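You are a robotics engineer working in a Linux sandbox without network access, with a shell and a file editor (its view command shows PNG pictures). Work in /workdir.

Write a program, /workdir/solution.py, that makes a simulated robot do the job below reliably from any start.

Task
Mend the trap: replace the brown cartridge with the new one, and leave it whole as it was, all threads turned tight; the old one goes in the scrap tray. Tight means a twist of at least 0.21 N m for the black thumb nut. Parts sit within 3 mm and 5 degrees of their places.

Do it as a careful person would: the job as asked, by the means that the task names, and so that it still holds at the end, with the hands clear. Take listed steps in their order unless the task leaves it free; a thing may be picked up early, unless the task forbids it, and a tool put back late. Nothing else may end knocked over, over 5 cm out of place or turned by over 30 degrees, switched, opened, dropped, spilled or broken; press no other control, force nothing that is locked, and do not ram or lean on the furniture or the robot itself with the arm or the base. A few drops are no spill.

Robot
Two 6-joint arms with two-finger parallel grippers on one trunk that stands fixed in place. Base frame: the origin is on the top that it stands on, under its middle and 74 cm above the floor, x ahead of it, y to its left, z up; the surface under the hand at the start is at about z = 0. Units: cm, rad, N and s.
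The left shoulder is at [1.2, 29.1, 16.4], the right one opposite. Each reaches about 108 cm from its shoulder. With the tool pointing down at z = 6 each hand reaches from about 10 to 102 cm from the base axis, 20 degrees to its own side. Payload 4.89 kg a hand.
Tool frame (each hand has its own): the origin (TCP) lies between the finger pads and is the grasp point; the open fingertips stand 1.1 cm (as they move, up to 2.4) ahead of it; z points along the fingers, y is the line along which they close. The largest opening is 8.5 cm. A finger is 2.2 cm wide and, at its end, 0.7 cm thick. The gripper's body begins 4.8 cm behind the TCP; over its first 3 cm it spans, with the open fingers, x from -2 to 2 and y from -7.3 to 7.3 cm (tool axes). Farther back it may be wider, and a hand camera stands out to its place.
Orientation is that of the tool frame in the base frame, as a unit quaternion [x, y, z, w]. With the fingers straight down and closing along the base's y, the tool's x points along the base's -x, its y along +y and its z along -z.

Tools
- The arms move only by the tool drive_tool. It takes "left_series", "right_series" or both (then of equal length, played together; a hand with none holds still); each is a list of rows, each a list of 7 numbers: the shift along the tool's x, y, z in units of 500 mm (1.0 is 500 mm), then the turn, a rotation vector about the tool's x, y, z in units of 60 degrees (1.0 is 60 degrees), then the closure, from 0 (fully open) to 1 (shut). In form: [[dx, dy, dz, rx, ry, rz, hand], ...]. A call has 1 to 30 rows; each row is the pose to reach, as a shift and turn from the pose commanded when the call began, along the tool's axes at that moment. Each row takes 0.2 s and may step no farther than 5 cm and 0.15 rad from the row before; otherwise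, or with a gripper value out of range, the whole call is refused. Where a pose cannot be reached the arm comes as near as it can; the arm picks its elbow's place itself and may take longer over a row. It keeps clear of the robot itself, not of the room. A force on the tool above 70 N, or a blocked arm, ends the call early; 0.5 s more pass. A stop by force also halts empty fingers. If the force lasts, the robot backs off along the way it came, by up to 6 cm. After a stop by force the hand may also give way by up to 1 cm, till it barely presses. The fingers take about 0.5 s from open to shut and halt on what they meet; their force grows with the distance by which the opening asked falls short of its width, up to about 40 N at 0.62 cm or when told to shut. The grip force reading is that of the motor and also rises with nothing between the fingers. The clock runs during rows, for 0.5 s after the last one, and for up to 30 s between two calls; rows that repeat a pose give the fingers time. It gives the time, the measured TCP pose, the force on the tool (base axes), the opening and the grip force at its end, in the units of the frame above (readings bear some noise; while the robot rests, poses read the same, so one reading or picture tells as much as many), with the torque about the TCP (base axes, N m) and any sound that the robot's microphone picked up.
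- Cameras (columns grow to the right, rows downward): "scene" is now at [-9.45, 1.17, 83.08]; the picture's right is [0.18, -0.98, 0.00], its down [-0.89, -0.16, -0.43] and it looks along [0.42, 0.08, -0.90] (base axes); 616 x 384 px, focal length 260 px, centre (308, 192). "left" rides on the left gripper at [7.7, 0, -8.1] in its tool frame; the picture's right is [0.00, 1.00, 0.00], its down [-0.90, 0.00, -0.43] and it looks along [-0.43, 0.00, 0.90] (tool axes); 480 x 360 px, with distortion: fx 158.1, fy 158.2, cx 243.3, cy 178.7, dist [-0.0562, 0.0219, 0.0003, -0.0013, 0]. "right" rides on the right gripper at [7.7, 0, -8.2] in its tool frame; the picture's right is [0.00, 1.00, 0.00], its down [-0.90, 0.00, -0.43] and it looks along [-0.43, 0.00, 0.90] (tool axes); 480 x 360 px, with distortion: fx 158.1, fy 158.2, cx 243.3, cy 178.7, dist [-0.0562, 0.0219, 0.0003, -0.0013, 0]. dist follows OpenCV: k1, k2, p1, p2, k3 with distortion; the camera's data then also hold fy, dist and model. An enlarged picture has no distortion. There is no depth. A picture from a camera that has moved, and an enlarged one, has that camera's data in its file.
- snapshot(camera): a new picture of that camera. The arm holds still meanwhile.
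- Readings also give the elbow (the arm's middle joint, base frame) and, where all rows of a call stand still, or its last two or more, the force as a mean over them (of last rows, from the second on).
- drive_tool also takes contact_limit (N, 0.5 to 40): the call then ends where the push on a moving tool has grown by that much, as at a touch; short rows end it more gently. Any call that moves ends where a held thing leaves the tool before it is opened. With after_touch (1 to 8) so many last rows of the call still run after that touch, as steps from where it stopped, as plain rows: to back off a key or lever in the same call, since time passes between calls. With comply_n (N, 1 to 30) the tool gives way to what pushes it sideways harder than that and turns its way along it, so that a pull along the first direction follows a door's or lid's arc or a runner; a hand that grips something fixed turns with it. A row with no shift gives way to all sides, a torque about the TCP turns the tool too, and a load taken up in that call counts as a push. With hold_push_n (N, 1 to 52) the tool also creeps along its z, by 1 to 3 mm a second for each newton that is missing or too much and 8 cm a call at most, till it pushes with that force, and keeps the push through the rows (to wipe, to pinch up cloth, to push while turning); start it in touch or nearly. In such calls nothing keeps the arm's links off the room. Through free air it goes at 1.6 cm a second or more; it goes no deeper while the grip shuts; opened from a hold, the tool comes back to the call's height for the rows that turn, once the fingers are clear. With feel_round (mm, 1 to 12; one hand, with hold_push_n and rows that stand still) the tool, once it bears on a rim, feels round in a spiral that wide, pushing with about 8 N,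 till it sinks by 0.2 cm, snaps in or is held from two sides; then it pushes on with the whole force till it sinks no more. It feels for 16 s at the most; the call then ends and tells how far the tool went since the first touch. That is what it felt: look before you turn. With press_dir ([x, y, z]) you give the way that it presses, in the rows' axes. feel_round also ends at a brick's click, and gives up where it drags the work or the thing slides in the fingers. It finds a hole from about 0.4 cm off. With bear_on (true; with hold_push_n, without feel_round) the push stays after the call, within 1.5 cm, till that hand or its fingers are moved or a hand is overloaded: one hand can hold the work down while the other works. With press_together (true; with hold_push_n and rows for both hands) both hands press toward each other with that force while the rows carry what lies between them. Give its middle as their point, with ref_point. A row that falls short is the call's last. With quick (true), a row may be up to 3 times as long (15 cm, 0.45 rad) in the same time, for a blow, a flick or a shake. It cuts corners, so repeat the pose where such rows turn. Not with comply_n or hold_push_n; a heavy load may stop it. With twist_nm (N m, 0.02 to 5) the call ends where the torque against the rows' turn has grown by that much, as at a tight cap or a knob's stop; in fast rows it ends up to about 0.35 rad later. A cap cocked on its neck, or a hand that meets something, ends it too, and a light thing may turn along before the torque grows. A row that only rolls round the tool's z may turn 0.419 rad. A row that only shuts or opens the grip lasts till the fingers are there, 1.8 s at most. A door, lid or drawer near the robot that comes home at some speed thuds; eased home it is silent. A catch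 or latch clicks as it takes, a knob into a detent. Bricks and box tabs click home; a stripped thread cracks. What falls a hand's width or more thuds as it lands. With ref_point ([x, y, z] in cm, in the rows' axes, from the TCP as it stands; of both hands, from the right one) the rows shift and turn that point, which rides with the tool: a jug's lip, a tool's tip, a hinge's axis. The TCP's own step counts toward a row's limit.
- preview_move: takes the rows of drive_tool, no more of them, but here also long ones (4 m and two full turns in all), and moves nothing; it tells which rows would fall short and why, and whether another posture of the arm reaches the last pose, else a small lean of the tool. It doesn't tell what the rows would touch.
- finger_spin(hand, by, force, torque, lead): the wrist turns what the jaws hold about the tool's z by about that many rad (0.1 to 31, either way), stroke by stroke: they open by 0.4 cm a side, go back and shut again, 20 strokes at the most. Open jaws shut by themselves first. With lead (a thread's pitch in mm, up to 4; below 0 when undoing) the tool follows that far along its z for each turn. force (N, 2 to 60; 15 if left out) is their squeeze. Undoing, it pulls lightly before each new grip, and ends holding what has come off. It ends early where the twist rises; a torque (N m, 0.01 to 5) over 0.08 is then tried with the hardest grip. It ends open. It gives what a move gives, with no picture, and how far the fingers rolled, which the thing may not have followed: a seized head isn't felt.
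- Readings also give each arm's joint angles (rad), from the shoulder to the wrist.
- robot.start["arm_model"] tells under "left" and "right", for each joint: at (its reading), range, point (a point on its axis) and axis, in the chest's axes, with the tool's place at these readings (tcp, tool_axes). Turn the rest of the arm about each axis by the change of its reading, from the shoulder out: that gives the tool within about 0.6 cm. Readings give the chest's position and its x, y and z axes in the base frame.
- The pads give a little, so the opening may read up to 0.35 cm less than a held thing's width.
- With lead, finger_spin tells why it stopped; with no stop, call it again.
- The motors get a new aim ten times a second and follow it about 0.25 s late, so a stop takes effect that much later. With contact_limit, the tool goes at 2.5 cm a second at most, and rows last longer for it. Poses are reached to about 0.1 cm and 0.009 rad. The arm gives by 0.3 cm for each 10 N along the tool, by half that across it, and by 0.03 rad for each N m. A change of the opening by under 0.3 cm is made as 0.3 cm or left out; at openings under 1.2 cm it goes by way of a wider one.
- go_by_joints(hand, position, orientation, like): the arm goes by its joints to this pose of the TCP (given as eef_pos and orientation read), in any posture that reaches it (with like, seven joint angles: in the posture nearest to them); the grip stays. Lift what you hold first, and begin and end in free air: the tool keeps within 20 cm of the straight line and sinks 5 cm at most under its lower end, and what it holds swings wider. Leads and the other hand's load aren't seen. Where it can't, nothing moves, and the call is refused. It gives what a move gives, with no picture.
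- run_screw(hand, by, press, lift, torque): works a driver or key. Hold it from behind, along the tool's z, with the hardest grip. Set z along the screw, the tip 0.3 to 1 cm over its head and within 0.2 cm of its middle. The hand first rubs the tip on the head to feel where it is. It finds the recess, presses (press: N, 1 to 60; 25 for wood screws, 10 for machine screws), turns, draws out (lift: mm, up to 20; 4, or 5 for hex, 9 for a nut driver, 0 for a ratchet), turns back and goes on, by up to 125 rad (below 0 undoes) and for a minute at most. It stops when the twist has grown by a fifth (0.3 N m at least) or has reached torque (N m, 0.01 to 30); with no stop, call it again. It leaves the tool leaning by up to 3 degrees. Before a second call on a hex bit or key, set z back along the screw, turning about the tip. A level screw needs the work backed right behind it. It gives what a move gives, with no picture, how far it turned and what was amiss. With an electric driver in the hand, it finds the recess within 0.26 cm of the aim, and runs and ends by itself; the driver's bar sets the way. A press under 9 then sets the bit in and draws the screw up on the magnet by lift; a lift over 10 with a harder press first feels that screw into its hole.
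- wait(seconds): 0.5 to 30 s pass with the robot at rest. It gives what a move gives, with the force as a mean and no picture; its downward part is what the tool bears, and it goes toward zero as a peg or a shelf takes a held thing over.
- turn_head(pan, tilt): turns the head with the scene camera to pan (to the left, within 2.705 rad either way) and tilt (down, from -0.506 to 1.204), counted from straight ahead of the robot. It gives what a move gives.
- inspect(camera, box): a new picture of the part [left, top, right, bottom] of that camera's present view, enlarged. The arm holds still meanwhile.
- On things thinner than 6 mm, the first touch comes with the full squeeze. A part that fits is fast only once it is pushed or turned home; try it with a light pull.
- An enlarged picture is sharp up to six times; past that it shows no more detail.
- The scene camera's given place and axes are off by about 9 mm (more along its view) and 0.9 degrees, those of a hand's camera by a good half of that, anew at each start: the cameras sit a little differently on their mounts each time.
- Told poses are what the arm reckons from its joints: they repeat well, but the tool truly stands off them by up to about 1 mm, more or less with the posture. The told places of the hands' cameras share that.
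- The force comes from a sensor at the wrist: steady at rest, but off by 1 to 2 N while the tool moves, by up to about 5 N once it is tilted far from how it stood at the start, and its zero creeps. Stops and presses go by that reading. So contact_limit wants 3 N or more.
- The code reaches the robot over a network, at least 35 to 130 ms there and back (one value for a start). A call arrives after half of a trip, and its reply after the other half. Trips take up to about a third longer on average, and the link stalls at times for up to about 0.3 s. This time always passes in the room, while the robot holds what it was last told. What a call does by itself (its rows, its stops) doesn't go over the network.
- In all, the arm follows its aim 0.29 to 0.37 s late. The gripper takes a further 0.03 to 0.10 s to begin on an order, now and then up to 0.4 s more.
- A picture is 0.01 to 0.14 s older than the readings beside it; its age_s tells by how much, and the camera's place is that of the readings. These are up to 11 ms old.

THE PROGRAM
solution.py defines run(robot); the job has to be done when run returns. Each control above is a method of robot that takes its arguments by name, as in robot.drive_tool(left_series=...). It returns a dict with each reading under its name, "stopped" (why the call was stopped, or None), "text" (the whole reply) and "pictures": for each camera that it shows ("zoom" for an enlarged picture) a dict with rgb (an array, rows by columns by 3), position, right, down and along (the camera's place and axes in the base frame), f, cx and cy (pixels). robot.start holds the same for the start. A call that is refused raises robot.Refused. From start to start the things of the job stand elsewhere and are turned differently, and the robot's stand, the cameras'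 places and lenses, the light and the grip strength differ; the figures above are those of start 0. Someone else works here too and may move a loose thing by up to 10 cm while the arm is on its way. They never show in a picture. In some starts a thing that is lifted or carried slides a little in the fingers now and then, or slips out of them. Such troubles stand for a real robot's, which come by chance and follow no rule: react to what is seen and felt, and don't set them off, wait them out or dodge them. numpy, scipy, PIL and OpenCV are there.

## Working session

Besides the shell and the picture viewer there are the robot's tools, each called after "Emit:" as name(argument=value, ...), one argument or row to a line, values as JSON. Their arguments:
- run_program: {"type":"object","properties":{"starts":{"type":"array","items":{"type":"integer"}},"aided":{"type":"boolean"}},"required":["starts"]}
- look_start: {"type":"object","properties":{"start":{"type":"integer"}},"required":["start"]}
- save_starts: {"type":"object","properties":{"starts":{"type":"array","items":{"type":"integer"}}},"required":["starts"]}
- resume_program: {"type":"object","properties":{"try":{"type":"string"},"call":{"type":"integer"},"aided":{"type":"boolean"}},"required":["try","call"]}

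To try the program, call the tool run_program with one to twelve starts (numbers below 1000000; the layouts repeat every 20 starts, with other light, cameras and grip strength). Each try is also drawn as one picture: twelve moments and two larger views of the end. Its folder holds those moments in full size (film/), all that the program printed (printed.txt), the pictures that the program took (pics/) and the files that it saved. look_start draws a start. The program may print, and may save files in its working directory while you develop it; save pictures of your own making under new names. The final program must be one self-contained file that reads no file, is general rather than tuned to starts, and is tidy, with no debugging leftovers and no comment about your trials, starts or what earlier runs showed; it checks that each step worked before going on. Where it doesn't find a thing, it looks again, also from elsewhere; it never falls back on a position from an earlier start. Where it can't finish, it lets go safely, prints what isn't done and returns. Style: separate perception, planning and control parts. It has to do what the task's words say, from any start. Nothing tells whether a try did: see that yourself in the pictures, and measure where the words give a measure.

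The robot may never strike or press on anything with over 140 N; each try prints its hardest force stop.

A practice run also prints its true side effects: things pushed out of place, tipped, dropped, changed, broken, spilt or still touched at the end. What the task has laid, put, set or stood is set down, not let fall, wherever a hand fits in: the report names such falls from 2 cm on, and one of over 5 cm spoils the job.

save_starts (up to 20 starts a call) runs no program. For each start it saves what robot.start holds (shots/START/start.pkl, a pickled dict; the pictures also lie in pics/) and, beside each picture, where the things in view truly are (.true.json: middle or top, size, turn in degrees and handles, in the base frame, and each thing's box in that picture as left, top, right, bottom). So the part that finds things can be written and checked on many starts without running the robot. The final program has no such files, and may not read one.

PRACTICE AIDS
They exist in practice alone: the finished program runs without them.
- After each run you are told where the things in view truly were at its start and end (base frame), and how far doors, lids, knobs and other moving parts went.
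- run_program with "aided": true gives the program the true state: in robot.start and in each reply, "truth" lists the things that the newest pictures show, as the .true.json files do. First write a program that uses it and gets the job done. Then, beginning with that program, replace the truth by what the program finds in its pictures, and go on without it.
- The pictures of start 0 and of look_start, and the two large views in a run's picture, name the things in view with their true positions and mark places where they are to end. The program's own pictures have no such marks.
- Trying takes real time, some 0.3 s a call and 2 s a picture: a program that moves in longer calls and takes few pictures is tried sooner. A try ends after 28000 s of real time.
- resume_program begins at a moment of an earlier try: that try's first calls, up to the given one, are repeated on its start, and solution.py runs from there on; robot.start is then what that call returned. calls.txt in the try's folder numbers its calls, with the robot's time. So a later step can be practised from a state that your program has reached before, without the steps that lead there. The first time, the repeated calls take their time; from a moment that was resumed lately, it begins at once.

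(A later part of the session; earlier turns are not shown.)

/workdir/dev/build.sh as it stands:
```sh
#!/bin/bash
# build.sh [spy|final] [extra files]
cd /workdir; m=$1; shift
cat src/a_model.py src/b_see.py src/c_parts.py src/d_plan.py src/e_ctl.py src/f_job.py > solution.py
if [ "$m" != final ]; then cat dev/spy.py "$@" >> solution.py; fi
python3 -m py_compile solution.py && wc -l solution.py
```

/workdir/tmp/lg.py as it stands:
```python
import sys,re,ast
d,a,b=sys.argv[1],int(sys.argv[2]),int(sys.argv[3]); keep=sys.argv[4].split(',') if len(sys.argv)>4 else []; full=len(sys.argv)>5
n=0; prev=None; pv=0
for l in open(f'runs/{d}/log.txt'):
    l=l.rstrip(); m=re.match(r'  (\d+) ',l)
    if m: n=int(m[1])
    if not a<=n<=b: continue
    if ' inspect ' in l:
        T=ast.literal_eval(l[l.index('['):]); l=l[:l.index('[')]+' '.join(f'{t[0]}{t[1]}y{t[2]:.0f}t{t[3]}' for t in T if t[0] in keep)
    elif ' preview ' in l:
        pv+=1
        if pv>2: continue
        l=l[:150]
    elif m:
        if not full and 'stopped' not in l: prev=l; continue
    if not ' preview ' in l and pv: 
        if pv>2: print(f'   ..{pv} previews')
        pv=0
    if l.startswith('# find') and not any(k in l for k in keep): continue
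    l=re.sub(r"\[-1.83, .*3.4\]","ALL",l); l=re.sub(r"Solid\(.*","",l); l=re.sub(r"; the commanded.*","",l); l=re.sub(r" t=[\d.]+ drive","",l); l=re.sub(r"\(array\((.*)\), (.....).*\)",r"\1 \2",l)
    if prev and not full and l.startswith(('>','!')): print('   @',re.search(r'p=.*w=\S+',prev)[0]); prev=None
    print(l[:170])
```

Emit:
run_program(
  starts=[95,103,106],
  aided=true,
)

```text
start 95: the program ran to its end; ended at 774 s after 434 calls; force stops 0; side effects: none; picture: runs/036_start95/film.png
truly, at the start (base frame, cm): new cartridge middle [14.6, -12.1, 2.8], turned -1.0 degrees; clear trap hood middle [28.5, -5.0, 6.8], turned -90.0 degrees; red clamp bar middle [28.5, -5.0, 10.9], turned -90.0 degrees; black thumb nut middle [28.5, -0.6, 12.4], turned -90.0 degrees; black thumb nut middle [28.5, -9.4, 12.4], turned -90.0 degrees; brown cartridge middle [28.5, -5.0, 6.1], turned -90.0 degrees; scrap tray top [30.5, 19.0, 0.4], turned -90.0 degrees; leaflet middle [59.2, 2.6, 13.3], turned -95.0 degrees; cream stem knob middle [43.5, -30.0, 2.8], turned 90.0 degrees; cream stem knob middle [43.5, -36.0, 2.8], turned 90.0 degrees; cream stem knob middle [36.9, -30.0, 2.8], turned -90.0 degrees; cream stem knob middle [36.9, -36.0, 2.8], turned -90.0 degrees; fittings board middle [33.5, -33.0, 1.5], turned -90.0 degrees; scrap tray middle [30.5, 19.0, 2.0], turned -90.0 degrees; centring ring middle [32.9, -30.0, 1.8], turned -90.0 degrees; centring ring middle [32.9, -36.0, 1.8], turned -90.0 degrees
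truly, at the end (base frame, cm): new cartridge middle [28.5, -5.0, 6.1], turned -7.0 degrees; clear trap hood middle [28.5, -5.0, 6.8], turned -84.0 degrees; red clamp bar middle [28.5, -5.1, 10.9], turned -90.0 degrees; black thumb nut middle [28.5, -0.6, 12.9], turned -121.0 degrees; black thumb nut middle [28.5, -9.4, 12.9], turned 79.0 degrees; brown cartridge middle [30.3, 19.1, 3.2], turned -79.0 degrees; scrap tray top [30.5, 19.0, 0.4], turned -90.0 degrees; cream stem knob middle [36.9, -30.0, 2.8], turned -90.0 degrees; hose nipple middle [28.3, -30.0, 2.6], turned -90.0 degrees; knurled union nut middle [23.5, -29.7, 1.9], turned -90.0 degrees; centring ring middle [32.9, -30.0, 1.8], turned -90.0 degrees; cream stem knob middle [43.5, -30.0, 2.8], turned 90.0 degrees; leaflet middle [59.2, 2.6, 13.3], turned -95.0 degrees; cream stem knob middle [36.9, -36.0, 2.8], turned -90.0 degrees; blanking plug middle [28.3, -36.0, 2.6], turned -90.0 degrees; fittings board middle [33.5, -33.0, 1.5], turned -90.0 degrees
['139:injected thumb z16', '182:injected hood z21', '240:injected new c z22']

start 103: the program ran to its end; ended at 327 s after 677 calls; force stops 0; side effects: none; picture: runs/036_start103/film.png
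truly, at the start (base frame, cm): new cartridge middle [31.8, -22.0, 2.8], turned -147.0 degrees; clear trap hood middle [28.5, -5.0, 6.8], turned -90.0 degrees; red clamp bar middle [28.5, -5.0, 10.9], turned -90.0 degrees; black thumb nut middle [28.5, -0.6, 12.4], turned -90.0 degrees; black thumb nut middle [28.5, -9.4, 12.4], turned -90.0 degrees; brown cartridge middle [28.5, -5.0, 6.1], turned -90.0 degrees; scrap tray top [30.5, 19.0, 0.4], turned -90.0 degrees; cream stem knob middle [43.5, -30.0, 2.8], turned 90.0 degrees; leaflet middle [51.9, 2.8, 13.3], turned -86.0 degrees; cream stem knob middle [43.5, -36.0, 2.8], turned 90.0 degrees; cream stem knob middle [36.9, -30.0, 2.8], turned -90.0 degrees; cream stem knob middle [36.9, -36.0, 2.8], turned -90.0 degrees; fittings board middle [33.5, -33.0, 1.5], turned -90.0 degrees; centring ring middle [32.9, -30.0, 1.8], turned -90.0 degrees; centring ring middle [32.9, -36.0, 1.8], turned -90.0 degrees; hose nipple middle [28.3, -30.0, 2.6], turned -90.0 degrees
truly, at the end (base frame, cm): new cartridge middle [31.8, -22.0, 2.8], turned -147.0 degrees; clear trap hood middle [28.5, -5.0, 6.8], turned -90.0 degrees; red clamp bar middle [28.5, -5.0, 10.9], turned -90.0 degrees; black thumb nut middle [28.5, -0.6, 12.4], turned -90.0 degrees; black thumb nut middle [4.6, 4.3, 0.9], turned -173.0 degrees; brown cartridge middle [28.5, -5.0, 6.1], turned -90.0 degrees; scrap tray top [30.5, 19.0, 0.4], turned -90.0 degrees; leaflet middle [51.9, 2.8, 13.3], turned -86.0 degrees; cream stem knob middle [36.9, -30.0, 2.8], turned -90.0 degrees; hose nipple middle [28.3, -30.0, 2.6], turned -90.0 degrees; knurled union nut middle [23.5, -29.7, 1.9], turned -90.0 degrees; scrap tray middle [30.5, 19.0, 2.0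], turned -90.0 degrees; centring ring middle [32.9, -30.0, 1.8], turned -90.0 degrees; cream stem knob middle [43.5, -30.0, 2.8], turned 90.0 degrees; fittings board middle [33.5, -33.0, 1.5], turned -90.0 degrees; cream stem knob middle [36.9, -36.0, 2.8], turned -90.0 degrees
Stopped: the hand cannot get at the thumb nut. Not done: take off the first nut; take off the second nut; take off the clamp bar; take off the hood; put the brown cartridge in the scrap tray; fit the new cartridge; fit the hood; fit the clamp bar; put on the second nut; put on the first nut.
['84:injected thumb z16', '172:the hand cannot get at the thumb nut', '256:the hand cannot get at the thumb nut', '340:the hand cannot get at the thumb nut', '424:the hand cannot get at the thumb nut', '508:the hand cannot get at the thumb nut']

start 106: the program ran to its end; ended at 929 s after 516 calls; force stops 0; side effects: none; picture: runs/036_start106/film.png
truly, at the start (base frame, cm): new cartridge middle [40.3, -16.9, 2.8], turned 77.0 degrees; clear trap hood middle [28.5, -5.0, 6.8], turned -90.0 degrees; red clamp bar middle [28.5, -5.0, 10.9], turned -90.0 degrees; black thumb nut middle [28.5, -0.6, 12.4], turned -90.0 degrees; black thumb nut middle [28.5, -9.4, 12.4], turned -90.0 degrees; brown cartridge middle [28.5, -5.0, 6.1], turned -90.0 degrees; scrap tray top [30.5, 19.0, 0.4], turned -90.0 degrees; cream stem knob middle [43.5, -30.0, 2.8], turned 90.0 degrees; cream stem knob middle [43.5, -36.0, 2.8], turned 90.0 degrees; cream stem knob middle [36.9, -30.0, 2.8], turned -90.0 degrees; cream stem knob middle [36.9, -36.0, 2.8], turned -90.0 degrees; leaflet middle [59.6, -0.6, 13.3], turned -92.0 degrees; fittings board middle [33.5, -33.0, 1.5], turned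 -90.0 degrees; centring ring middle [32.9, -30.0, 1.8], turned -90.0 degrees; centring ring middle [32.9, -36.0, 1.8], turned -90.0 degrees; hose nipple middle [28.3, -30.0, 2.6], turned -90.0 degrees
truly, at the end (base frame, cm): new cartridge middle [28.5, -5.0, 6.1], turned 77.0 degrees; clear trap hood middle [28.5, -5.0, 6.8], turned -87.0 degrees; red clamp bar middle [28.4, -5.0, 10.9], turned -90.0 degrees; black thumb nut middle [28.5, -0.6, 12.9], turned -93.0 degrees; black thumb nut middle [28.5, -9.4, 12.9], turned -102.0 degrees; brown cartridge middle [30.3, 19.1, 3.2], turned -90.0 degrees; scrap tray top [30.5, 19.0, 0.4], turned -90.0 degrees; cream stem knob middle [36.9, -30.0, 2.8], turned -90.0 degrees; hose nipple middle [28.3, -30.0, 2.6], turned -90.0 degrees; knurled union nut middle [23.5, -29.7, 1.9], turned -90.0 degrees; centring ring middle [32.9, -30.0, 1.8], turned -90.0 degrees; cream stem knob middle [43.5, -30.0, 2.8], turned 90.0 degrees; leaflet middle [59.6, -0.6, 13.3], turned -92.0 degrees; cream stem knob middle [36.9, -36.0, 2.8], turned -90.0 degrees; blanking plug middle [28.3, -36.0, 2.6], turned -90.0 degrees; fittings board middle [33.5, -33.0, 1.5], turned -90.0 degrees
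['82:injected thumb z18', '140:injected thumb z10', '323:injected clamp z18']
```

```bash
cd /workdir && python3 tmp/lg.py 036_start103 78 175 thumb | head -90; cat src/d_plan.py
```

```text
   @ p=[28.48, -9.39, 16.31] j7=-2.80 w=2.96
> set_down [28.48, 7.99, 2.55] -1.57
> release [28.48, 7.99, 2.55] -1.57
DROP thumb nut [28.5  8.  16.3]
   @ p=[28.48, 7.96, 16.3] j7=2.47 w=0.0
! SETBACK injected thumb z16
> recover
   @ p=[28.49, 7.96, 20.98] j7=2.47 w=0.0
> lay_aside thumb nut
> search thumb nut
  91 inspect right 
# find thumb nut 75 0.0  0.1s
# find thumb nut 11672 0.1 [29.86, -0.79, 5.35] z[-0.99, 0.13, 0.0] err 1.37 tilt 0 1.4s
  95 inspect right 
# find thumb nut 75 0.0  0.1s
# find thumb nut 11672 0.0  1.3s
  100 inspect scene 
# find thumb nut 75 0.0  0.2s
# find thumb nut 35692 0.5 [4.49, 4.24, 0.9] z[0.0, -0.0, -1.0] err 0.12 tilt 180 3.2s
   @ p=[46.03, -29.98, 38.0] j7=-0.04 w=0.0
> take_upright thumb nut
> fetch thumb nut
  101 preview right hand would fall short: row 9, 10, 16, 17, 18, 19 (row 9: the arm would meet the robot's body; short by 5.0 cm and 0.0 rad; no clea
  102 preview right hand would fall short: row 9, 10, 16, 17, 18, 19 (row 9: the arm would meet the robot's body; short by 5.0 cm and 0.0 rad; no clea
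   ..24 previews
= choose thumb nut  -> None
  127 preview right hand would fall short: row 8 (row 8: the arm would meet the robot's body; short by 4.1 cm and 0.0 rad; another posture of the arm 
  128 preview right hand would fall short: row 8 (row 8: the arm would meet the robot's body; short by 4.1 cm and 0.0 rad; another posture of the arm 
   ..46 previews
= bring_nearer thumb nut -> False
   @ p=[28.45, -5.06, 20.96] j7=-0.02 w=0.0
! SETBACK the hand cannot get at the thumb nut
> recover
   @ p=[28.45, -5.05, 20.96] j7=-0.02 w=0.0
> lay_aside thumb nut
> search thumb nut


# ======================================================================================
# Planning
# ======================================================================================

TIP = 2.4            # the fingertips stand at most this far ahead of the grasp point
LEFT_SHOULDER, RIGHT_SHOULDER = np.array([1.2, 29.1, 16.4]), np.array([1.2, -29.1, 16.4])
ELBOW_ROOM = 29.0    # nearer to a shoulder than this, the bench gets ever harder to reach
TRUNK = drum(3.0, 0.0, 27.0)
TRUNK_FOOT, TRUNK_SHADE = 5.0, 10.0      # radii of its foot, and of the bench that it hides from the head
WRIST_RADIUS = 5.5
YAWS = np.radians(np.arange(-105, 196, 15))
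LEANS = np.radians([-33.0, 43.0])    # far enough apart to tip a part; the first brings the camera down


def tool_axes(yaw, lean=0.0):
    """The tool's axes: fingers down, leant about the line along which they close, then turned."""
    return spin(yaw) @ turn_about(1, np.pi + lean)


def hand_blocks(opening):
    """The hand as boxes in the tool frame, each as its (low, high) along x, y and z."""
    blocks = [((-2.0, 2.0), (-7.3, 7.3), (-12.0, -4.8)),
              ((-4.5, 4.5), (-4.5, 4.5), (-18.0, -7.8)),
              ((2.0, 10.0), (-2.5, 2.5), (-12.0, -6.0)),
              ((-6.0, 6.0), (-6.0, 6.0), (-24.0, -18.0))]
    for side in (-1, 1):
        for half, thickness, z in ((1.1, 0.8, (0.5, TIP)), (1.3, 1.6, (-1.3, 0.5)), (2.0, 3.0, (-4.8, -1.3))):
            blocks.append(((-half, half), sorted((side * opening / 2, side * (opening / 2 + thickness))), z))
    return np.array(blocks)


def finger_solids(position, axes, opening):
    """The fingers and their knuckles, which hide part of the hand camera's view."""
    blocks = hand_blocks(opening)
    return [Solid(np.ptp(block, axis=1) / 2, False, position + axes @ block.mean(axis=1), axes)
            for block in (blocks[0], *blocks[4:])]


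def wrist_joints(position, axes):
    """The middles of the right wrist's three housings, which reach out toward the shoulder."""
    outer = position - 24.2 * axes[:, 2]
    across = spin(heading(outer - RIGHT_SHOULDER))[:, 1]
    inward = np.cross(across, axes[:, 2])
    inner = outer + 10.0 * inward / np.linalg.norm(inward)
    return np.array([outer, inner, inner - 12.7 * across])


def skin(blocks):
    """Points about 1 cm apart through the blocks."""
    grids = [np.meshgrid(*(np.linspace(low, high, int(np.ceil(high - low)) + 1) for low, high in block))
             for block in blocks]
    return np.vstack([np.stack(grid, axis=-1).reshape(-1, 3) for grid in grids])


class Room:
    """How high things stand over the bench, on a grid, and how much space that leaves the hand."""
    CELL, LEVEL, TALLEST = 0.5, 1.0, 27.0

    def __init__(self, corner, heights):
        self.corner, self.heights = corner, heights
        self._gaps = {}

    @classmethod
    def from_bare(cls, points, bare):
        """What is not bare bench counts as the higher the farther it reaches from bare bench."""
        stride = round(cls.CELL / (points[1, 0, 0] - points[0, 0, 0]))
        depth = ndimage.distance_transform_edt(~bare[::stride, ::stride]) * cls.CELL
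        return cls(points[0, 0, :2], np.where(depth > 0, np.minimum(3 + 1.5 * depth, cls.TALLEST), 0))

    def including(self, solids, tray=None):
        heights = self.heights.copy()
        for solid in solids:
            heights = np.maximum(heights, self._footprint(solid, -1) * solid.top)
        if tray is not None:
            heights = np.maximum(heights, self._footprint(tray, 2) * TRAY_RIM)
        return Room(self.corner, heights)

    def _footprint(self, solid, line):
        cells = (solid.corners()[:, :2] - self.corner) / self.CELL
        hull = cv2.convexHull(np.int32(np.round(cells[:, ::-1])))
        return cv2.drawContours(np.zeros(self.heights.shape, np.uint8), [hull], 0, 1, line)

    def gap(self, points, level):
        """The level distance from the points to whatever stands higher than the level."""
        if level not in self._gaps:
            taken = np.pad(self.heights > level, 1, constant_values=level < self.TALLEST)
            free = ndimage.distance_transform_edt(~taken) - ndimage.distance_transform_edt(taken)
            self._gaps[level] = free[1:-1, 1:-1] * self.CELL if taken.any() else self.heights * 0 + 99
        cells = np.clip(np.round((points[..., :2] - self.corner) / self.CELL).astype(int),
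                        0, np.array(self.heights.shape) - 1)
        return self._gaps[level][cells[..., 0], cells[..., 1]]

    def clearance(self, positions, yaw, opening, lean=0.0):
        """The least level gap round the hand at these positions, all of one height."""
        positions = np.atleast_2d(positions)
        points = skin(hand_blocks(opening)) @ tool_axes(yaw, lean).T
        levels = np.maximum(np.floor((points[:, 2] + positions[0, 2] - 0.3) / self.LEVEL), 0) * self.LEVEL
        columns, lowest = np.round(points[:, :2]), np.argsort(levels)
        lowest = lowest[np.unique(columns[lowest], axis=0, return_index=True)[1]]
        points, levels = points[lowest], levels[lowest]
        return np.min([self.gap(positions[:, None] + points[levels == level], level).min(axis=1)
                       for level in np.unique(levels)], axis=0)

    def lets_lean(self, position, yaw, lean):
        """Whether the wrist, which comes down as the hand leans, stays clear."""
        undersides = wrist_joints(position, tool_axes(yaw, lean)) - WRIST_RADIUS * UP
        return all(point[2] > 4 and self.gap(point, np.floor(point[2])) > WRIST_RADIUS for point in undersides)


def aligned_yaws(direction, period=np.pi):
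    """The hand's yaws at which its x lies along a level direction."""
    options = direction + period * np.arange(-4, 5)
    return options[(options > YAWS[0] - 0.3) & (options < YAWS[-1] + 0.1)]


def heading(vector):
    return float(np.arctan2(vector[1], vector[0]))


def stroke_start(now, low, high, former):
    """The yaw within a range at which to grip: a whole number of half turns from the former grip
    if there is such a yaw, and otherwise the nearest to the present one."""
    options = [] if former is None else former + np.pi * np.arange(-3, 4)
    return float(min([yaw for yaw in options if low - 0.05 < yaw < high + 0.05],
                     key=lambda yaw: abs(yaw - now), default=np.clip(now, low, high)))


def resting_places(bench, supports, place, reach):
    """Points round a place on which a part may rest: on bare bench, in the trunk's shade, or on a support."""
    points = level_grid(reach, 0.3)
    points = points[np.linalg.norm(points, axis=1) <= reach] + at(place, 0)
    from_trunk = np.linalg.norm(points, axis=1)
    free = from_trunk > TRUNK_FOOT
    if bench is not None:
        free &= (bench.gap(points, 0.0) > -1.5) | (from_trunk < TRUNK_SHADE)
    for support in supports:
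        over = support.spans(points)
        points[over, 2], free = support.top, free | over
    return points[free]


def grasp_point(kind, solid):
    """Where to take a part from above."""
    hang = kind.hang if solid.upright else TIP + max(0.15, solid.centre[2] - solid.foot - 1.2)
    return at(solid.centre, solid.foot + hang)


def opening_for(solid, yaw=0.0, play=PLAY):
    return min(2 * solid.extent(spin(yaw)[:, 1]) + play, FULL_OPENING)


@dataclass
class Grip:
    """A pose of the hand round a part; the higher its rank, the more of a makeshift it is."""
    position: np.ndarray
    yaw: float
    opening: float
    rank: int = 0
    lean: float = 0.0

    def distance(self, other):
        return apart(self.position, other.position) + 4 * abs(self.yaw - other.yaw) + abs(self.rank - other.rank)


def grips(kind, solid):
    """The ways of taking a part: across its middle or else by its ends, the jaws wide or just open."""
    middle, axis = grasp_point(kind, solid), solid.length_axis
    plain = [(middle, yaw) for yaw in (YAWS if axis is None else aligned_yaws(heading(axis)))]
    if kind is BAR:
        endwise = [(middle + side * STUD_OFFSET * axis, yaw) for _, yaw in plain for side in (-1, 1)]
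    else:
        endwise = [] if axis is None else [(middle, yaw) for yaw in aligned_yaws(heading(axis) + np.pi / 2)]
    return [Grip(position, float(yaw), opening_for(solid, yaw, play), rank)
            for rank, (poses, play) in enumerate(product((plain, endwise), (PLAY, LEAST_PLAY)))
            for position, yaw in poses]


def leant_grips(room, kind, solid):
    """The same grips with the hand leant about its pads, as far as there is room for the wrist."""
    options = [replace(grip, position=grip.position - 1.1 * UP - 1.5 * tool_axes(grip.yaw, lean)[:, 2], lean=lean)
               for grip in grips(kind, solid) for lean in (-0.5, 0.5)]
    return [grip for grip in options if room.lets_lean(grip.position, grip.yaw, grip.lean)]


def ranked_grips(room, options, failed, now, former):
    """The grips by merit: room for the hand first, of which there is less near a grip that has failed,
    then their rank, then a short turn from the present yaw. The yaw at which the part was set down is
    preferred, so that it is not turned."""
    def merit(grip):
        gap = min(room.clearance(grip.position, grip.yaw, grip.opening, grip.lean)[0], 3.0)
        gap -= sum(max(4.0 - grip.distance(other), 0) for other in failed)
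        same = former is not None and abs(grip.yaw - former) < 0.13 and gap > 0.5
        return (-grip.rank if gap > 0.3 else -np.inf), gap - 0.15 * abs(grip.yaw - now) + 4 * same
    return sorted(options, key=merit, reverse=True)


def to_be_tipped(held):
    """Whether a part is a cylinder that is not upright, and is held so that a lean of the hand tips it."""
    return held.round and not held.upright and abs(held.axes[1, 2]) < 0.5


def tipping_grip(solid, yaw):
    """How to tip a cylinder a quarter turn toward upright: where and at which lean to grip it, at
    which lean to set it down again, and how it then settles about the grasp point, at yaw 0."""
    first, second = LEANS[::-1] if solid.axes[:, 2] @ spin(yaw)[:, 0] > 0.5 else LEANS
    turn, quarter = (turn_about(1, angle) @ spin(-yaw)
                     for angle in (second - first, np.copysign(np.pi / 2, second)))
    # The fingertips point into the corner between the face that is down and the one that will be.
    ups = np.array([UP, quarter.T @ UP])
    corner = -sum(solid.extent(up) * up for up in ups)
    tips = corner + (0.15 + 1.1 * np.abs([np.sin(first), np.cos(first)])) @ ups
    along = tool_axes(yaw, first)[:, 2]
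    offset = tips - (TIP + max(tips @ along - 1.2, 0)) * along
    settled = Solid(solid.half, True, turn @ (corner - offset) - quarter @ corner, quarter @ solid.axes)
    return solid.centre + offset, first, second, settled


def finger_room(kind, spot, yaw):
    """The piece of bench that a part and the open fingers take up when it is set down."""
    return box(kind.half[0] + 0.5, kind.opening / 2 + 2.0, 0.0, 1.0, spot, yaw)


def slanted_poses(held, lean, spot, yaw):
    """The leant (position, yaw, lean) of the hand at a spot: to set down a part that is gripped
    aslant, or to grip aslant one that is yet to be tipped."""
    if lean:
        return [(spot, yaw, lean)]
    if to_be_tipped(held):
        grip, first, _, _ = tipping_grip(held.placed(spot, yaw), yaw)
        return [(grip, yaw, first)]
    return []


def parking_spots(room, booked, kind, held, lean, near):
    """Poses (position, yaw) for setting a part down on bare bench that is not booked, the best first.
    held is the part's pose about the grasp point of a hand at this lean and at yaw 0."""
    floor, origin = room.including(booked), -held.foot * UP
    spots = level_grid(32.0, 1.0) + at(near, origin[2])
    spots = spots[floor.gap(spots, 0.0) > kind.half[1] + 1.0]
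    cost = np.linalg.norm(spots - near, axis=1) / 12
    for shoulder in (LEFT_SHOULDER, RIGHT_SHOULDER):
        cost += np.maximum(ELBOW_ROOM - np.linalg.norm((spots - shoulder)[:, :2], axis=1), 0) / 4
    yaws = YAWS[1:-1] if slanted_poses(held, lean, origin, 0.0) else YAWS[1::3]
    ranked = []
    for yaw in yaws if len(spots) else ():
        margins = [floor.gap(spots[:, None] + held.placed(origin, yaw).corners(), 0.0).min(axis=1) - 0.5]
        margins += [room.clearance(spots - origin + position, yaw, opening_for(held), slant)
                    for position, _, slant in [(origin, yaw, 0.0), *slanted_poses(held, lean, origin, yaw)]]
        margin = np.min(margins, axis=0)
        ranked += [(price, spot, float(yaw)) for price, spot, room_left
                   in zip(cost - np.minimum(margin, 2.5), spots, margin) if room_left > 0.7]
    chosen = []
    for _, spot, yaw in sorted(ranked, key=lambda entry: entry[0]):
        if (all(apart(spot, other) > 2.5 or abs(yaw - other_yaw) > 0.7 for other, other_yaw in chosen)
                and all(room.lets_lean(*pose) for pose in slanted_poses(held, lean, spot, yaw))):
            chosen.append((spot, yaw))
            yield spot, yaw
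```

View /workdir/runs/036_start103/film.png

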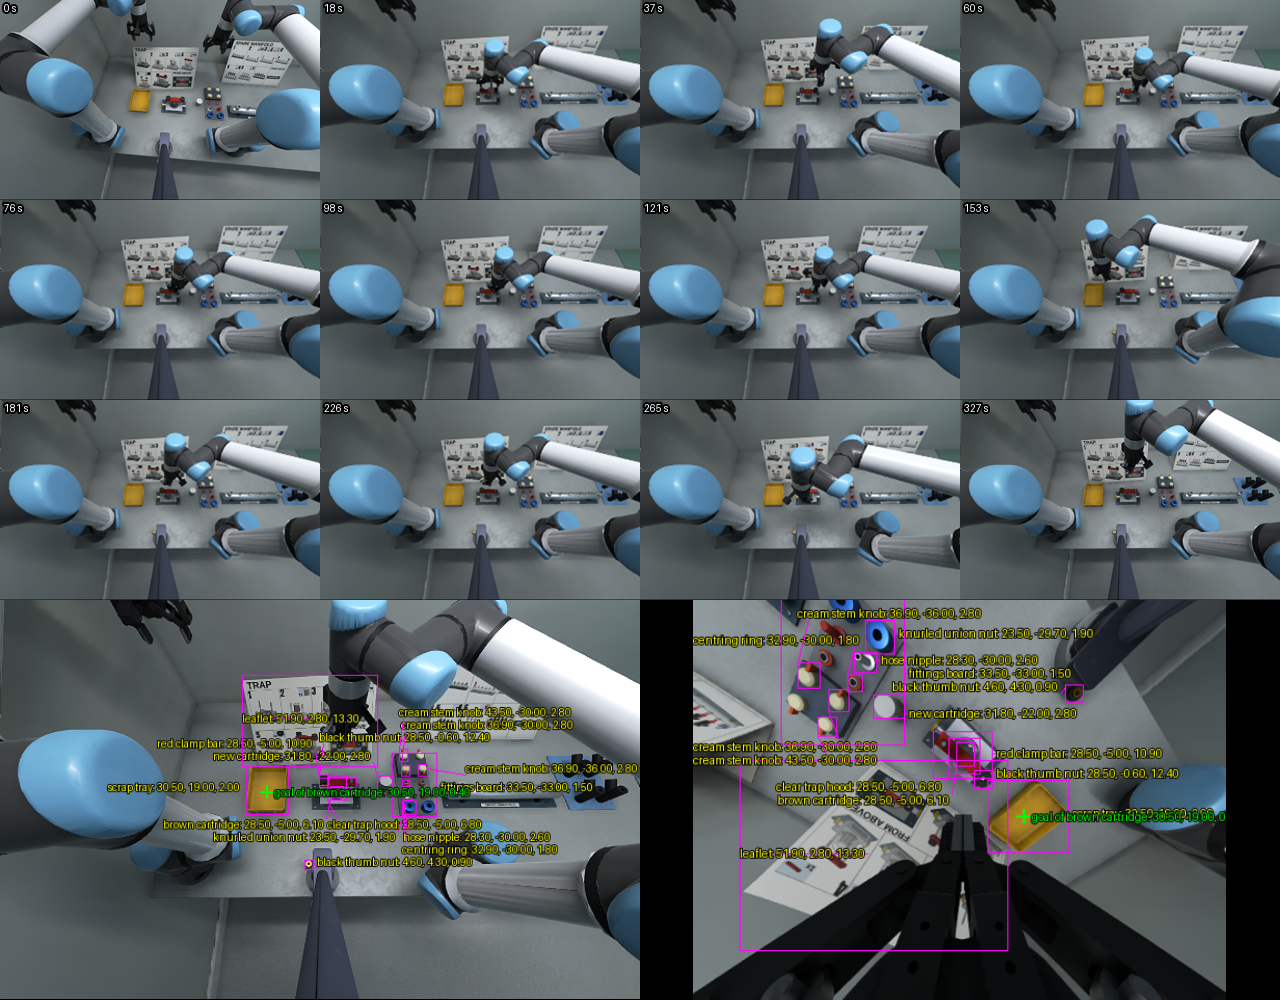

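```bash
cd /workdir && dev/build.sh final && python3 tmp/unused.py; awk 'length>120{print FILENAME": "FNR}' solution.py; grep -n -i -E "spy|truth|open\(|pickle|imwrite|start [0-9]|trial|debug" solution.py; cp solution.py tmp/sol_037.py; cp -r src old/src037
```

```text
1956 solution.py
unused def run
undefined set()
```

Emit:
run_program(
  starts=[107,108,109,110,111,112,113,114,115,116,117,118],
)

```text
start 107: the program ran to its end; ended at 1248 s after 663 calls; force stops 0; side effects: none; picture: runs/037_start107/film.png
truly, at the start (base frame, cm): new cartridge middle [23.5, 12.3, 2.8], turned -87.0 degrees; clear trap hood middle [23.5, 0.0, 6.8], turned -90.0 degrees; red clamp bar middle [23.5, 0.0, 10.9], turned -90.0 degrees; black thumb nut middle [23.5, 4.4, 12.4], turned -90.0 degrees; black thumb nut middle [23.5, -4.4, 12.4], turned -90.0 degrees; brown cartridge middle [23.5, 0.0, 6.1], turned -90.0 degrees; scrap tray top [25.5, 24.0, 0.4], turned -90.0 degrees; leaflet middle [51.6, 8.7, 13.3], turned -75.0 degrees; cream stem knob middle [38.5, -25.0, 2.8], turned 90.0 degrees; cream stem knob middle [38.5, -31.0, 2.8], turned 90.0 degrees; cream stem knob middle [31.9, -25.0, 2.8], turned -90.0 degrees; cream stem knob middle [31.9, -31.0, 2.8], turned -90.0 degrees; fittings board middle [28.5, -28.0, 1.5], turned -90.0 degrees
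truly, at the end (base frame, cm): new cartridge middle [23.5, 0.0, 6.1], turned 93.0 degrees; clear trap hood middle [23.5, 0.0, 6.8], turned -90.0 degrees; red clamp bar middle [23.5, 0.0, 10.9], turned -90.0 degrees; black thumb nut middle [23.5, 4.4, 12.4], turned -91.0 degrees; black thumb nut middle [23.5, -4.4, 12.4], turned 144.0 degrees; brown cartridge middle [25.4, 24.1, 3.2], turned -90.0 degrees; scrap tray top [25.5, 24.0, 0.4], turned -90.0 degrees; scrap tray middle [25.5, 24.0, 2.0], turned -90.0 degrees; leaflet middle [51.6, 8.7, 13.3], turned -75.0 degrees

start 108: the program ran to its end; ended at 1477 s after 821 calls; force stops 0; side effects: none; picture: runs/037_start108/film.png
truly, at the start (base frame, cm): new cartridge middle [14.3, -19.8, 2.8], turned 23.0 degrees; clear trap hood middle [28.5, -5.0, 6.8], turned -90.0 degrees; red clamp bar middle [28.5, -5.0, 10.9], turned -90.0 degrees; black thumb nut middle [28.5, -0.6, 12.4], turned -90.0 degrees; black thumb nut middle [28.5, -9.4, 12.4], turned -90.0 degrees; brown cartridge middle [28.5, -5.0, 6.1], turned -90.0 degrees; scrap tray top [30.5, 19.0, 0.4], turned -90.0 degrees; cream stem knob middle [43.5, -30.0, 2.8], turned 90.0 degrees; cream stem knob middle [43.5, -36.0, 2.8], turned 90.0 degrees; leaflet middle [52.1, 0.4, 13.3], turned -85.0 degrees; cream stem knob middle [36.9, -30.0, 2.8], turned -90.0 degrees; cream stem knob middle [36.9, -36.0, 2.8], turned -90.0 degrees; fittings board middle [33.5, -33.0, 1.5], turned -90.0 degrees; centring ring middle [32.9, -30.0, 1.8], turned -90.0 degrees; centring ring middle [32.9, -36.0, 1.8], turned -90.0 degrees; hose nipple middle [28.3, -30.0, 2.6], turned -90.0 degrees
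truly, at the end (base frame, cm): new cartridge middle [28.5, -5.0, 6.1], turned -146.0 degrees; clear trap hood middle [28.5, -4.9, 6.8], turned -160.0 degrees; red clamp bar middle [28.6, -5.1, 10.9], turned -90.0 degrees; black thumb nut middle [28.5, -0.6, 12.4], turned -173.0 degrees; black thumb nut middle [28.5, -9.4, 12.4], turned -155.0 degrees; brown cartridge middle [30.4, 19.1, 3.2], turned -90.0 degrees; scrap tray top [30.5, 19.0, 0.4], turned -90.0 degrees; scrap tray middle [30.5, 19.0, 2.0], turned -90.0 degrees; leaflet middle [52.1, 0.4, 13.3], turned -85.0 degrees

start 109: the program ran to its end; ended at 1463 s after 810 calls; force stops 0; side effects: none; picture: runs/037_start109/film.png
truly, at the start (base frame, cm): new cartridge middle [11.8, -12.2, 2.8], turned -94.0 degrees; clear trap hood middle [23.5, 0.0, 6.8], turned -90.0 degrees; red clamp bar middle [23.5, 0.0, 10.9], turned -90.0 degrees; black thumb nut middle [23.5, 4.4, 12.4], turned -90.0 degrees; black thumb nut middle [23.5, -4.4, 12.4], turned -90.0 degrees; brown cartridge middle [23.5, 0.0, 6.1], turned -90.0 degrees; scrap tray top [25.5, 24.0, 0.4], turned -90.0 degrees; leaflet middle [45.8, 1.9, 13.3], turned -91.0 degrees; cream stem knob middle [38.5, -25.0, 2.8], turned 90.0 degrees; cream stem knob middle [31.9, -25.0, 2.8], turned -90.0 degrees; cream stem knob middle [38.5, -31.0, 2.8], turned 90.0 degrees; cream stem knob middle [31.9, -31.0, 2.8], turned -90.0 degrees; centring ring middle [27.9, -25.0, 1.8], turned -90.0 degrees; fittings board middle [28.5, -28.0, 1.5], turned -90.0 degrees; hose nipple middle [23.3, -25.0, 2.6], turned -90.0 degrees
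truly, at the end (base frame, cm): new cartridge middle [23.6, 0.0, 6.1], turned -97.0 degrees; clear trap hood middle [23.5, 0.0, 6.8], turned -90.0 degrees; red clamp bar middle [23.6, -0.1, 10.9], turned -90.0 degrees; black thumb nut middle [23.5, 4.4, 12.4], turned -164.0 degrees; black thumb nut middle [23.5, -4.4, 12.4], turned 178.0 degrees; brown cartridge middle [25.3, 24.1, 3.2], turned -90.0 degrees; scrap tray top [25.5, 24.0, 0.4], turned -90.0 degrees; scrap tray middle [25.5, 24.0, 2.0], turned -90.0 degrees; leaflet middle [45.8, 1.9, 13.3], turned -91.0 degrees

start 110: the program ran to its end; ended at 1245 s after 664 calls; force stops 0; side effects: none; picture: runs/037_start110/film.png
truly, at the start (base frame, cm): new cartridge middle [26.2, -15.5, 2.8], turned 112.0 degrees; clear trap hood middle [23.5, 0.0, 6.8], turned -90.0 degrees; red clamp bar middle [23.5, 0.0, 10.9], turned -90.0 degrees; black thumb nut middle [23.5, 4.4, 12.4], turned -90.0 degrees; black thumb nut middle [23.5, -4.4, 12.4], turned -90.0 degrees; brown cartridge middle [23.5, 0.0, 6.1], turned -90.0 degrees; scrap tray top [25.5, 24.0, 0.4], turned -90.0 degrees; leaflet middle [51.8, 2.8, 13.3], turned -96.0 degrees; cream stem knob middle [38.5, -25.0, 2.8], turned 90.0 degrees; cream stem knob middle [38.5, -31.0, 2.8], turned 90.0 degrees; cream stem knob middle [31.9, -25.0, 2.8], turned -90.0 degrees; cream stem knob middle [31.9, -31.0, 2.8], turned -90.0 degrees; fittings board middle [28.5, -28.0, 1.5], turned -90.0 degrees; centring ring middle [27.9, -25.0, 1.8], turned -90.0 degrees; centring ring middle [27.9, -31.0, 1.8], turned -90.0 degrees; leaflet middle [56.9, -57.0, 13.3], turned -90.0 degrees
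truly, at the end (base frame, cm): new cartridge middle [23.5, 0.0, 6.1], turned -53.0 degrees; clear trap hood middle [23.5, 0.1, 6.8], turned -88.0 degrees; red clamp bar middle [23.5, 0.0, 10.9], turned -90.0 degrees; black thumb nut middle [23.5, 4.4, 12.4], turned -90.0 degrees; black thumb nut middle [23.5, -4.4, 12.4], turned -78.0 degrees; brown cartridge middle [25.5, 24.1, 3.2], turned -90.0 degrees; scrap tray top [25.5, 24.0, 0.4], turned -90.0 degrees; scrap tray middle [25.5, 24.0, 2.0], turned -90.0 degrees; leaflet middle [51.8, 2.8, 13.3], turned -96.0 degrees

start 111: the program ran to its end; ended at 1276 s after 697 calls; force stops 0; side effects: none; picture: runs/037_start111/film.png
truly, at the start (base frame, cm): new cartridge middle [15.5, 0.2, 2.8], turned -22.0 degrees; clear trap hood middle [23.5, 5.0, 6.8], turned -90.0 degrees; red clamp bar middle [23.5, 5.0, 10.9], turned -90.0 degrees; black thumb nut middle [23.5, 9.4, 12.4], turned -90.0 degrees; black thumb nut middle [23.5, 0.6, 12.4], turned -90.0 degrees; brown cartridge middle [23.5, 5.0, 6.1], turned -90.0 degrees; scrap tray top [25.5, 29.0, 0.4], turned -90.0 degrees; leaflet middle [51.0, 8.0, 13.3], turned -79.0 degrees; cream stem knob middle [38.5, -20.0, 2.8], turned 90.0 degrees; cream stem knob middle [38.5, -26.0, 2.8], turned 90.0 degrees; cream stem knob middle [31.9, -20.0, 2.8], turned -90.0 degrees; cream stem knob middle [31.9, -26.0, 2.8], turned -90.0 degrees; fittings board middle [28.5, -23.0, 1.5], turned -90.0 degrees; centring ring middle [27.9, -20.0, 1.8], turned -90.0 degrees
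truly, at the end (base frame, cm): new cartridge middle [23.5, 5.0, 6.1], turned -54.0 degrees; clear trap hood middle [23.5, 5.1, 6.8], turned -90.0 degrees; red clamp bar middle [23.5, 5.0, 10.9], turned 90.0 degrees; black thumb nut middle [23.5, 9.4, 12.4], turned -90.0 degrees; black thumb nut middle [23.5, 0.6, 12.4], turned -175.0 degrees; brown cartridge middle [25.5, 29.0, 3.2], turned -97.0 degrees; scrap tray top [25.5, 29.0, 0.4], turned -90.0 degrees; scrap tray middle [25.5, 29.0, 2.0], turned -90.0 degrees; leaflet middle [51.0, 8.0, 13.3], turned -79.0 degrees

start 112: the program ran to its end; ended at 1292 s after 685 calls; force stops 0; side effects: none; picture: runs/037_start112/film.png
truly, at the start (base frame, cm): new cartridge middle [33.8, 4.1, 2.8], turned -74.0 degrees; clear trap hood middle [23.5, 0.0, 6.8], turned -90.0 degrees; red clamp bar middle [23.5, 0.0, 10.9], turned -90.0 degrees; black thumb nut middle [23.5, 4.4, 12.4], turned -90.0 degrees; black thumb nut middle [23.5, -4.4, 12.4], turned -90.0 degrees; brown cartridge middle [23.5, 0.0, 6.1], turned -90.0 degrees; scrap tray top [25.5, 24.0, 0.4], turned -90.0 degrees; cream stem knob middle [38.5, -25.0, 2.8], turned 90.0 degrees; leaflet middle [48.8, 3.1, 13.3], turned -94.0 degrees; cream stem knob middle [38.5, -31.0, 2.8], turned 90.0 degrees; cream stem knob middle [31.9, -25.0, 2.8], turned -90.0 degrees; cream stem knob middle [31.9, -31.0, 2.8], turned -90.0 degrees; leaflet middle [56.9, -57.0, 13.3], turned -90.0 degrees; fittings board middle [28.5, -28.0, 1.5], turned -90.0 degrees
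truly, at the end (base frame, cm): new cartridge middle [23.5, 0.0, 6.1], turned -74.0 degrees; clear trap hood middle [23.5, 0.0, 6.8], turned -90.0 degrees; red clamp bar middle [23.5, 0.0, 10.9], turned -90.0 degrees; black thumb nut middle [23.5, 4.4, 12.4], turned -93.0 degrees; black thumb nut middle [23.5, -4.4, 12.4], turned 77.0 degrees; brown cartridge middle [25.5, 24.0, 3.2], turned -90.0 degrees; scrap tray top [25.5, 24.0, 0.4], turned -90.0 degrees; scrap tray middle [25.5, 24.0, 2.0], turned -90.0 degrees; leaflet middle [48.8, 3.1, 13.3], turned -94.0 degrees

start 113: the program ran to its end; ended at 1290 s after 694 calls; force stops 0; side effects: none; picture: runs/037_start113/film.png
truly, at the start (base frame, cm): new cartridge middle [16.7, -17.6, 2.8], turned -60.0 degrees; clear trap hood middle [28.5, -5.0, 6.8], turned -90.0 degrees; red clamp bar middle [28.5, -5.0, 10.9], turned -90.0 degrees; black thumb nut middle [28.5, -0.6, 12.4], turned -90.0 degrees; black thumb nut middle [28.5, -9.4, 12.4], turned -90.0 degrees; brown cartridge middle [28.5, -5.0, 6.1], turned -90.0 degrees; scrap tray top [30.5, 19.0, 0.4], turned -90.0 degrees; leaflet middle [58.4, -16.0, 13.3], turned -91.0 degrees; cream stem knob middle [43.5, -30.0, 2.8], turned 90.0 degrees; cream stem knob middle [43.5, -36.0, 2.8], turned 90.0 degrees; cream stem knob middle [36.9, -30.0, 2.8], turned -90.0 degrees; cream stem knob middle [36.9, -36.0, 2.8], turned -90.0 degrees; scrap tray middle [30.5, 19.0, 2.0], turned -90.0 degrees; fittings board middle [33.5, -33.0, 1.5], turned -90.0 degrees; centring ring middle [32.9, -30.0, 1.8], turned -90.0 degrees; centring ring middle [32.9, -36.0, 1.8], turned -90.0 degrees
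truly, at the end (base frame, cm): new cartridge middle [28.5, -5.0, 6.1], turned -60.0 degrees; clear trap hood middle [28.5, -5.0, 6.8], turned -84.0 degrees; red clamp bar middle [28.5, -5.0, 10.9], turned -90.0 degrees; black thumb nut middle [28.5, -0.6, 12.4], turned -119.0 degrees; black thumb nut middle [28.5, -9.4, 12.4], turned -80.0 degrees; brown cartridge middle [30.2, 19.1, 3.2], turned -90.0 degrees; scrap tray top [30.5, 19.0, 0.4], turned -90.0 degrees; scrap tray middle [30.5, 19.0, 2.0], turned -90.0 degrees

start 114: the program ran to its end; ended at 1209 s after 657 calls; force stops 0; side effects: none; picture: runs/037_start114/film.png
truly, at the start (base frame, cm): new cartridge middle [43.8, -0.2, 2.8], turned 101.0 degrees; clear trap hood middle [28.5, -5.0, 6.8], turned -90.0 degrees; red clamp bar middle [28.5, -5.0, 10.9], turned -90.0 degrees; black thumb nut middle [28.5, -0.6, 12.4], turned -90.0 degrees; black thumb nut middle [28.5, -9.4, 12.4], turned -90.0 degrees; brown cartridge middle [28.5, -5.0, 6.1], turned -90.0 degrees; scrap tray top [30.5, 19.0, 0.4], turned -90.0 degrees; cream stem knob middle [43.5, -36.0, 2.8], turned 90.0 degrees; cream stem knob middle [43.5, -30.0, 2.8], turned 90.0 degrees; leaflet middle [61.9, -62.0, 13.3], turned -90.0 degrees; leaflet middle [60.6, 0.4, 13.3], turned -86.0 degrees; cream stem knob middle [36.9, -36.0, 2.8], turned -90.0 degrees; cream stem knob middle [36.9, -30.0, 2.8], turned -90.0 degrees; fittings board middle [33.5, -33.0, 1.5], turned -90.0 degrees; scrap tray middle [30.5, 19.0, 2.0], turned -90.0 degrees; centring ring middle [32.9, -36.0, 1.8], turned -90.0 degrees
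truly, at the end (base frame, cm): new cartridge middle [28.5, -5.0, 6.1], turned 102.0 degrees; clear trap hood middle [28.5, -5.0, 6.8], turned -90.0 degrees; red clamp bar middle [28.5, -5.1, 10.9], turned -89.0 degrees; black thumb nut middle [28.5, -0.6, 12.4], turned -73.0 degrees; black thumb nut middle [28.5, -9.4, 12.4], turned -86.0 degrees; brown cartridge middle [30.5, 19.1, 3.2], turned -85.0 degrees; scrap tray top [30.5, 19.0, 0.4], turned -90.0 degrees; scrap tray middle [30.5, 19.0, 2.0], turned -90.0 degrees; leaflet middle [60.6, 0.4, 13.3], turned -86.0 degrees

start 115: the program ran to its end; ended at 1233 s after 675 calls; force stops 0; side effects: none; picture: runs/037_start115/film.png
truly, at the start (base frame, cm): new cartridge middle [14.5, -12.2, 2.8], turned -1.0 degrees; clear trap hood middle [28.5, -5.0, 6.8], turned -90.0 degrees; red clamp bar middle [28.5, -5.0, 10.9], turned -90.0 degrees; black thumb nut middle [28.5, -0.6, 12.4], turned -90.0 degrees; black thumb nut middle [28.5, -9.4, 12.4], turned -90.0 degrees; brown cartridge middle [28.5, -5.0, 6.1], turned -90.0 degrees; scrap tray top [30.5, 19.0, 0.4], turned -90.0 degrees; leaflet middle [59.2, 2.6, 13.3], turned -95.0 degrees; cream stem knob middle [43.5, -30.0, 2.8], turned 90.0 degrees; cream stem knob middle [43.5, -36.0, 2.8], turned 90.0 degrees; cream stem knob middle [36.9, -30.0, 2.8], turned -90.0 degrees; cream stem knob middle [36.9, -36.0, 2.8], turned -90.0 degrees; fittings board middle [33.5, -33.0, 1.5], turned -90.0 degrees; centring ring middle [32.9, -30.0, 1.8], turned -90.0 degrees; scrap tray middle [30.5, 19.0, 2.0], turned -90.0 degrees; centring ring middle [32.9, -36.0, 1.8], turned -90.0 degrees
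truly, at the end (base frame, cm): new cartridge middle [28.5, -5.0, 6.1], turned -1.0 degrees; clear trap hood middle [28.5, -5.1, 6.8], turned -90.0 degrees; red clamp bar middle [28.5, -5.1, 10.9], turned -90.0 degrees; black thumb nut middle [28.5, -0.6, 12.4], turned -90.0 degrees; black thumb nut middle [28.5, -9.4, 12.4], turned -83.0 degrees; brown cartridge middle [30.2, 19.0, 3.2], turned -90.0 degrees; scrap tray top [30.5, 19.0, 0.4], turned -90.0 degrees; scrap tray middle [30.5, 19.0, 2.0], turned -90.0 degrees; leaflet middle [59.2, 2.6, 13.3], turned -95.0 degrees

start 116: the program ran to its end; ended at 1368 s after 737 calls; force stops 0; side effects: none; picture: runs/037_start116/film.png
truly, at the start (base frame, cm): new cartridge middle [37.5, -14.5, 2.8], turned -118.0 degrees; clear trap hood middle [28.5, -5.0, 6.8], turned -90.0 degrees; red clamp bar middle [28.5, -5.0, 10.9], turned -90.0 degrees; black thumb nut middle [28.5, -0.6, 12.4], turned -90.0 degrees; black thumb nut middle [28.5, -9.4, 12.4], turned -90.0 degrees; brown cartridge middle [28.5, -5.0, 6.1], turned -90.0 degrees; scrap tray top [30.5, 19.0, 0.4], turned -90.0 degrees; cream stem knob middle [43.5, -30.0, 2.8], turned 90.0 degrees; cream stem knob middle [43.5, -36.0, 2.8], turned 90.0 degrees; leaflet middle [55.0, -3.3, 13.3], turned -86.0 degrees; cream stem knob middle [36.9, -30.0, 2.8], turned -90.0 degrees; cream stem knob middle [36.9, -36.0, 2.8], turned -90.0 degrees; fittings board middle [33.5, -33.0, 1.5], turned -90.0 degrees; scrap tray middle [30.5, 19.0, 2.0], turned -90.0 degrees; leaflet middle [61.9, -62.0, 13.3], turned -90.0 degrees; centring ring middle [32.9, -30.0, 1.8], turned -90.0 degrees
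truly, at the end (base frame, cm): new cartridge middle [28.6, -5.0, 6.1], turned -121.0 degrees; clear trap hood middle [28.5, -5.0, 6.8], turned -87.0 degrees; red clamp bar middle [28.5, -5.0, 10.9], turned -89.0 degrees; black thumb nut middle [28.5, -0.6, 12.4], turned -88.0 degrees; black thumb nut middle [28.5, -9.4, 12.4], turned -73.0 degrees; brown cartridge middle [30.3, 19.1, 3.2], turned -90.0 degrees; scrap tray top [30.5, 19.0, 0.4], turned -90.0 degrees; scrap tray middle [30.5, 19.0, 2.0], turned -90.0 degrees; leaflet middle [55.0, -3.3, 13.3], turned -86.0 degrees

start 117: the program ran to its end; ended at 1370 s after 722 calls; force stops 0; side effects: none; picture: runs/037_start117/film.png
truly, at the start (base frame, cm): new cartridge middle [11.5, -5.7, 2.8], turned 124.0 degrees; clear trap hood middle [23.5, 5.0, 6.8], turned -90.0 degrees; red clamp bar middle [23.5, 5.0, 10.9], turned -90.0 degrees; black thumb nut middle [23.5, 9.4, 12.4], turned -90.0 degrees; black thumb nut middle [23.5, 0.6, 12.4], turned -90.0 degrees; brown cartridge middle [23.5, 5.0, 6.1], turned -90.0 degrees; scrap tray top [25.5, 29.0, 0.4], turned -90.0 degrees; leaflet middle [50.9, 14.0, 13.3], turned -75.0 degrees; cream stem knob middle [38.5, -20.0, 2.8], turned 90.0 degrees; cream stem knob middle [38.5, -26.0, 2.8], turned 90.0 degrees; cream stem knob middle [31.9, -20.0, 2.8], turned -90.0 degrees; scrap tray middle [25.5, 29.0, 2.0], turned -90.0 degrees; cream stem knob middle [31.9, -26.0, 2.8], turned -90.0 degrees
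truly, at the end (base frame, cm): new cartridge middle [23.5, 5.0, 6.1], turned 79.0 degrees; clear trap hood middle [23.5, 5.0, 6.8], turned -86.0 degrees; red clamp bar middle [23.5, 5.0, 10.9], turned -89.0 degrees; black thumb nut middle [23.5, 9.4, 12.4], turned 115.0 degrees; black thumb nut middle [23.5, 0.6, 12.4], turned 57.0 degrees; brown cartridge middle [25.4, 28.9, 3.2], turned -90.0 degrees; scrap tray top [25.5, 29.0, 0.4], turned -90.0 degrees; scrap tray middle [25.5, 29.0, 2.0], turned -90.0 degrees; leaflet middle [50.9, 14.0, 13.3], turned -75.0 degrees

start 118: the program ran to its end; ended at 1228 s after 689 calls; force stops 0; side effects: none; picture: runs/037_start118/film.png
truly, at the start (base frame, cm): new cartridge middle [22.5, -20.7, 2.8], turned 172.0 degrees; clear trap hood middle [28.5, -5.0, 6.8], turned -90.0 degrees; red clamp bar middle [28.5, -5.0, 10.9], turned -90.0 degrees; black thumb nut middle [28.5, -0.6, 12.4], turned -90.0 degrees; black thumb nut middle [28.5, -9.4, 12.4], turned -90.0 degrees; brown cartridge middle [28.5, -5.0, 6.1], turned -90.0 degrees; scrap tray top [30.5, 19.0, 0.4], turned -90.0 degrees; leaflet middle [58.8, -1.0, 13.3], turned -81.0 degrees; leaflet middle [61.9, -62.0, 13.3], turned -90.0 degrees; cream stem knob middle [43.5, -36.0, 2.8], turned 90.0 degrees; cream stem knob middle [43.5, -30.0, 2.8], turned 90.0 degrees; cream stem knob middle [36.9, -36.0, 2.8], turned -90.0 degrees; cream stem knob middle [36.9, -30.0, 2.8], turned -90.0 degrees; fittings board middle [33.5, -33.0, 1.5], turned -90.0 degrees; scrap tray middle [30.5, 19.0, 2.0], turned -90.0 degrees; centring ring middle [32.9, -36.0, 1.8], turned -90.0 degrees
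truly, at the end (base frame, cm): new cartridge middle [28.5, -5.0, 6.1], turned -54.0 degrees; clear trap hood middle [28.5, -5.0, 6.8], turned 73.0 degrees; red clamp bar middle [28.5, -5.0, 10.9], turned -90.0 degrees; black thumb nut middle [28.5, -0.6, 12.4], turned -91.0 degrees; black thumb nut middle [28.5, -9.4, 12.4], turned -83.0 degrees; brown cartridge middle [30.4, 19.1, 3.2], turned -90.0 degrees; scrap tray top [30.5, 19.0, 0.4], turned -90.0 degrees; scrap tray middle [30.5, 19.0, 2.0], turned -90.0 degrees; leaflet middle [58.8, -1.0, 13.3], turned -81.0 degrees
```

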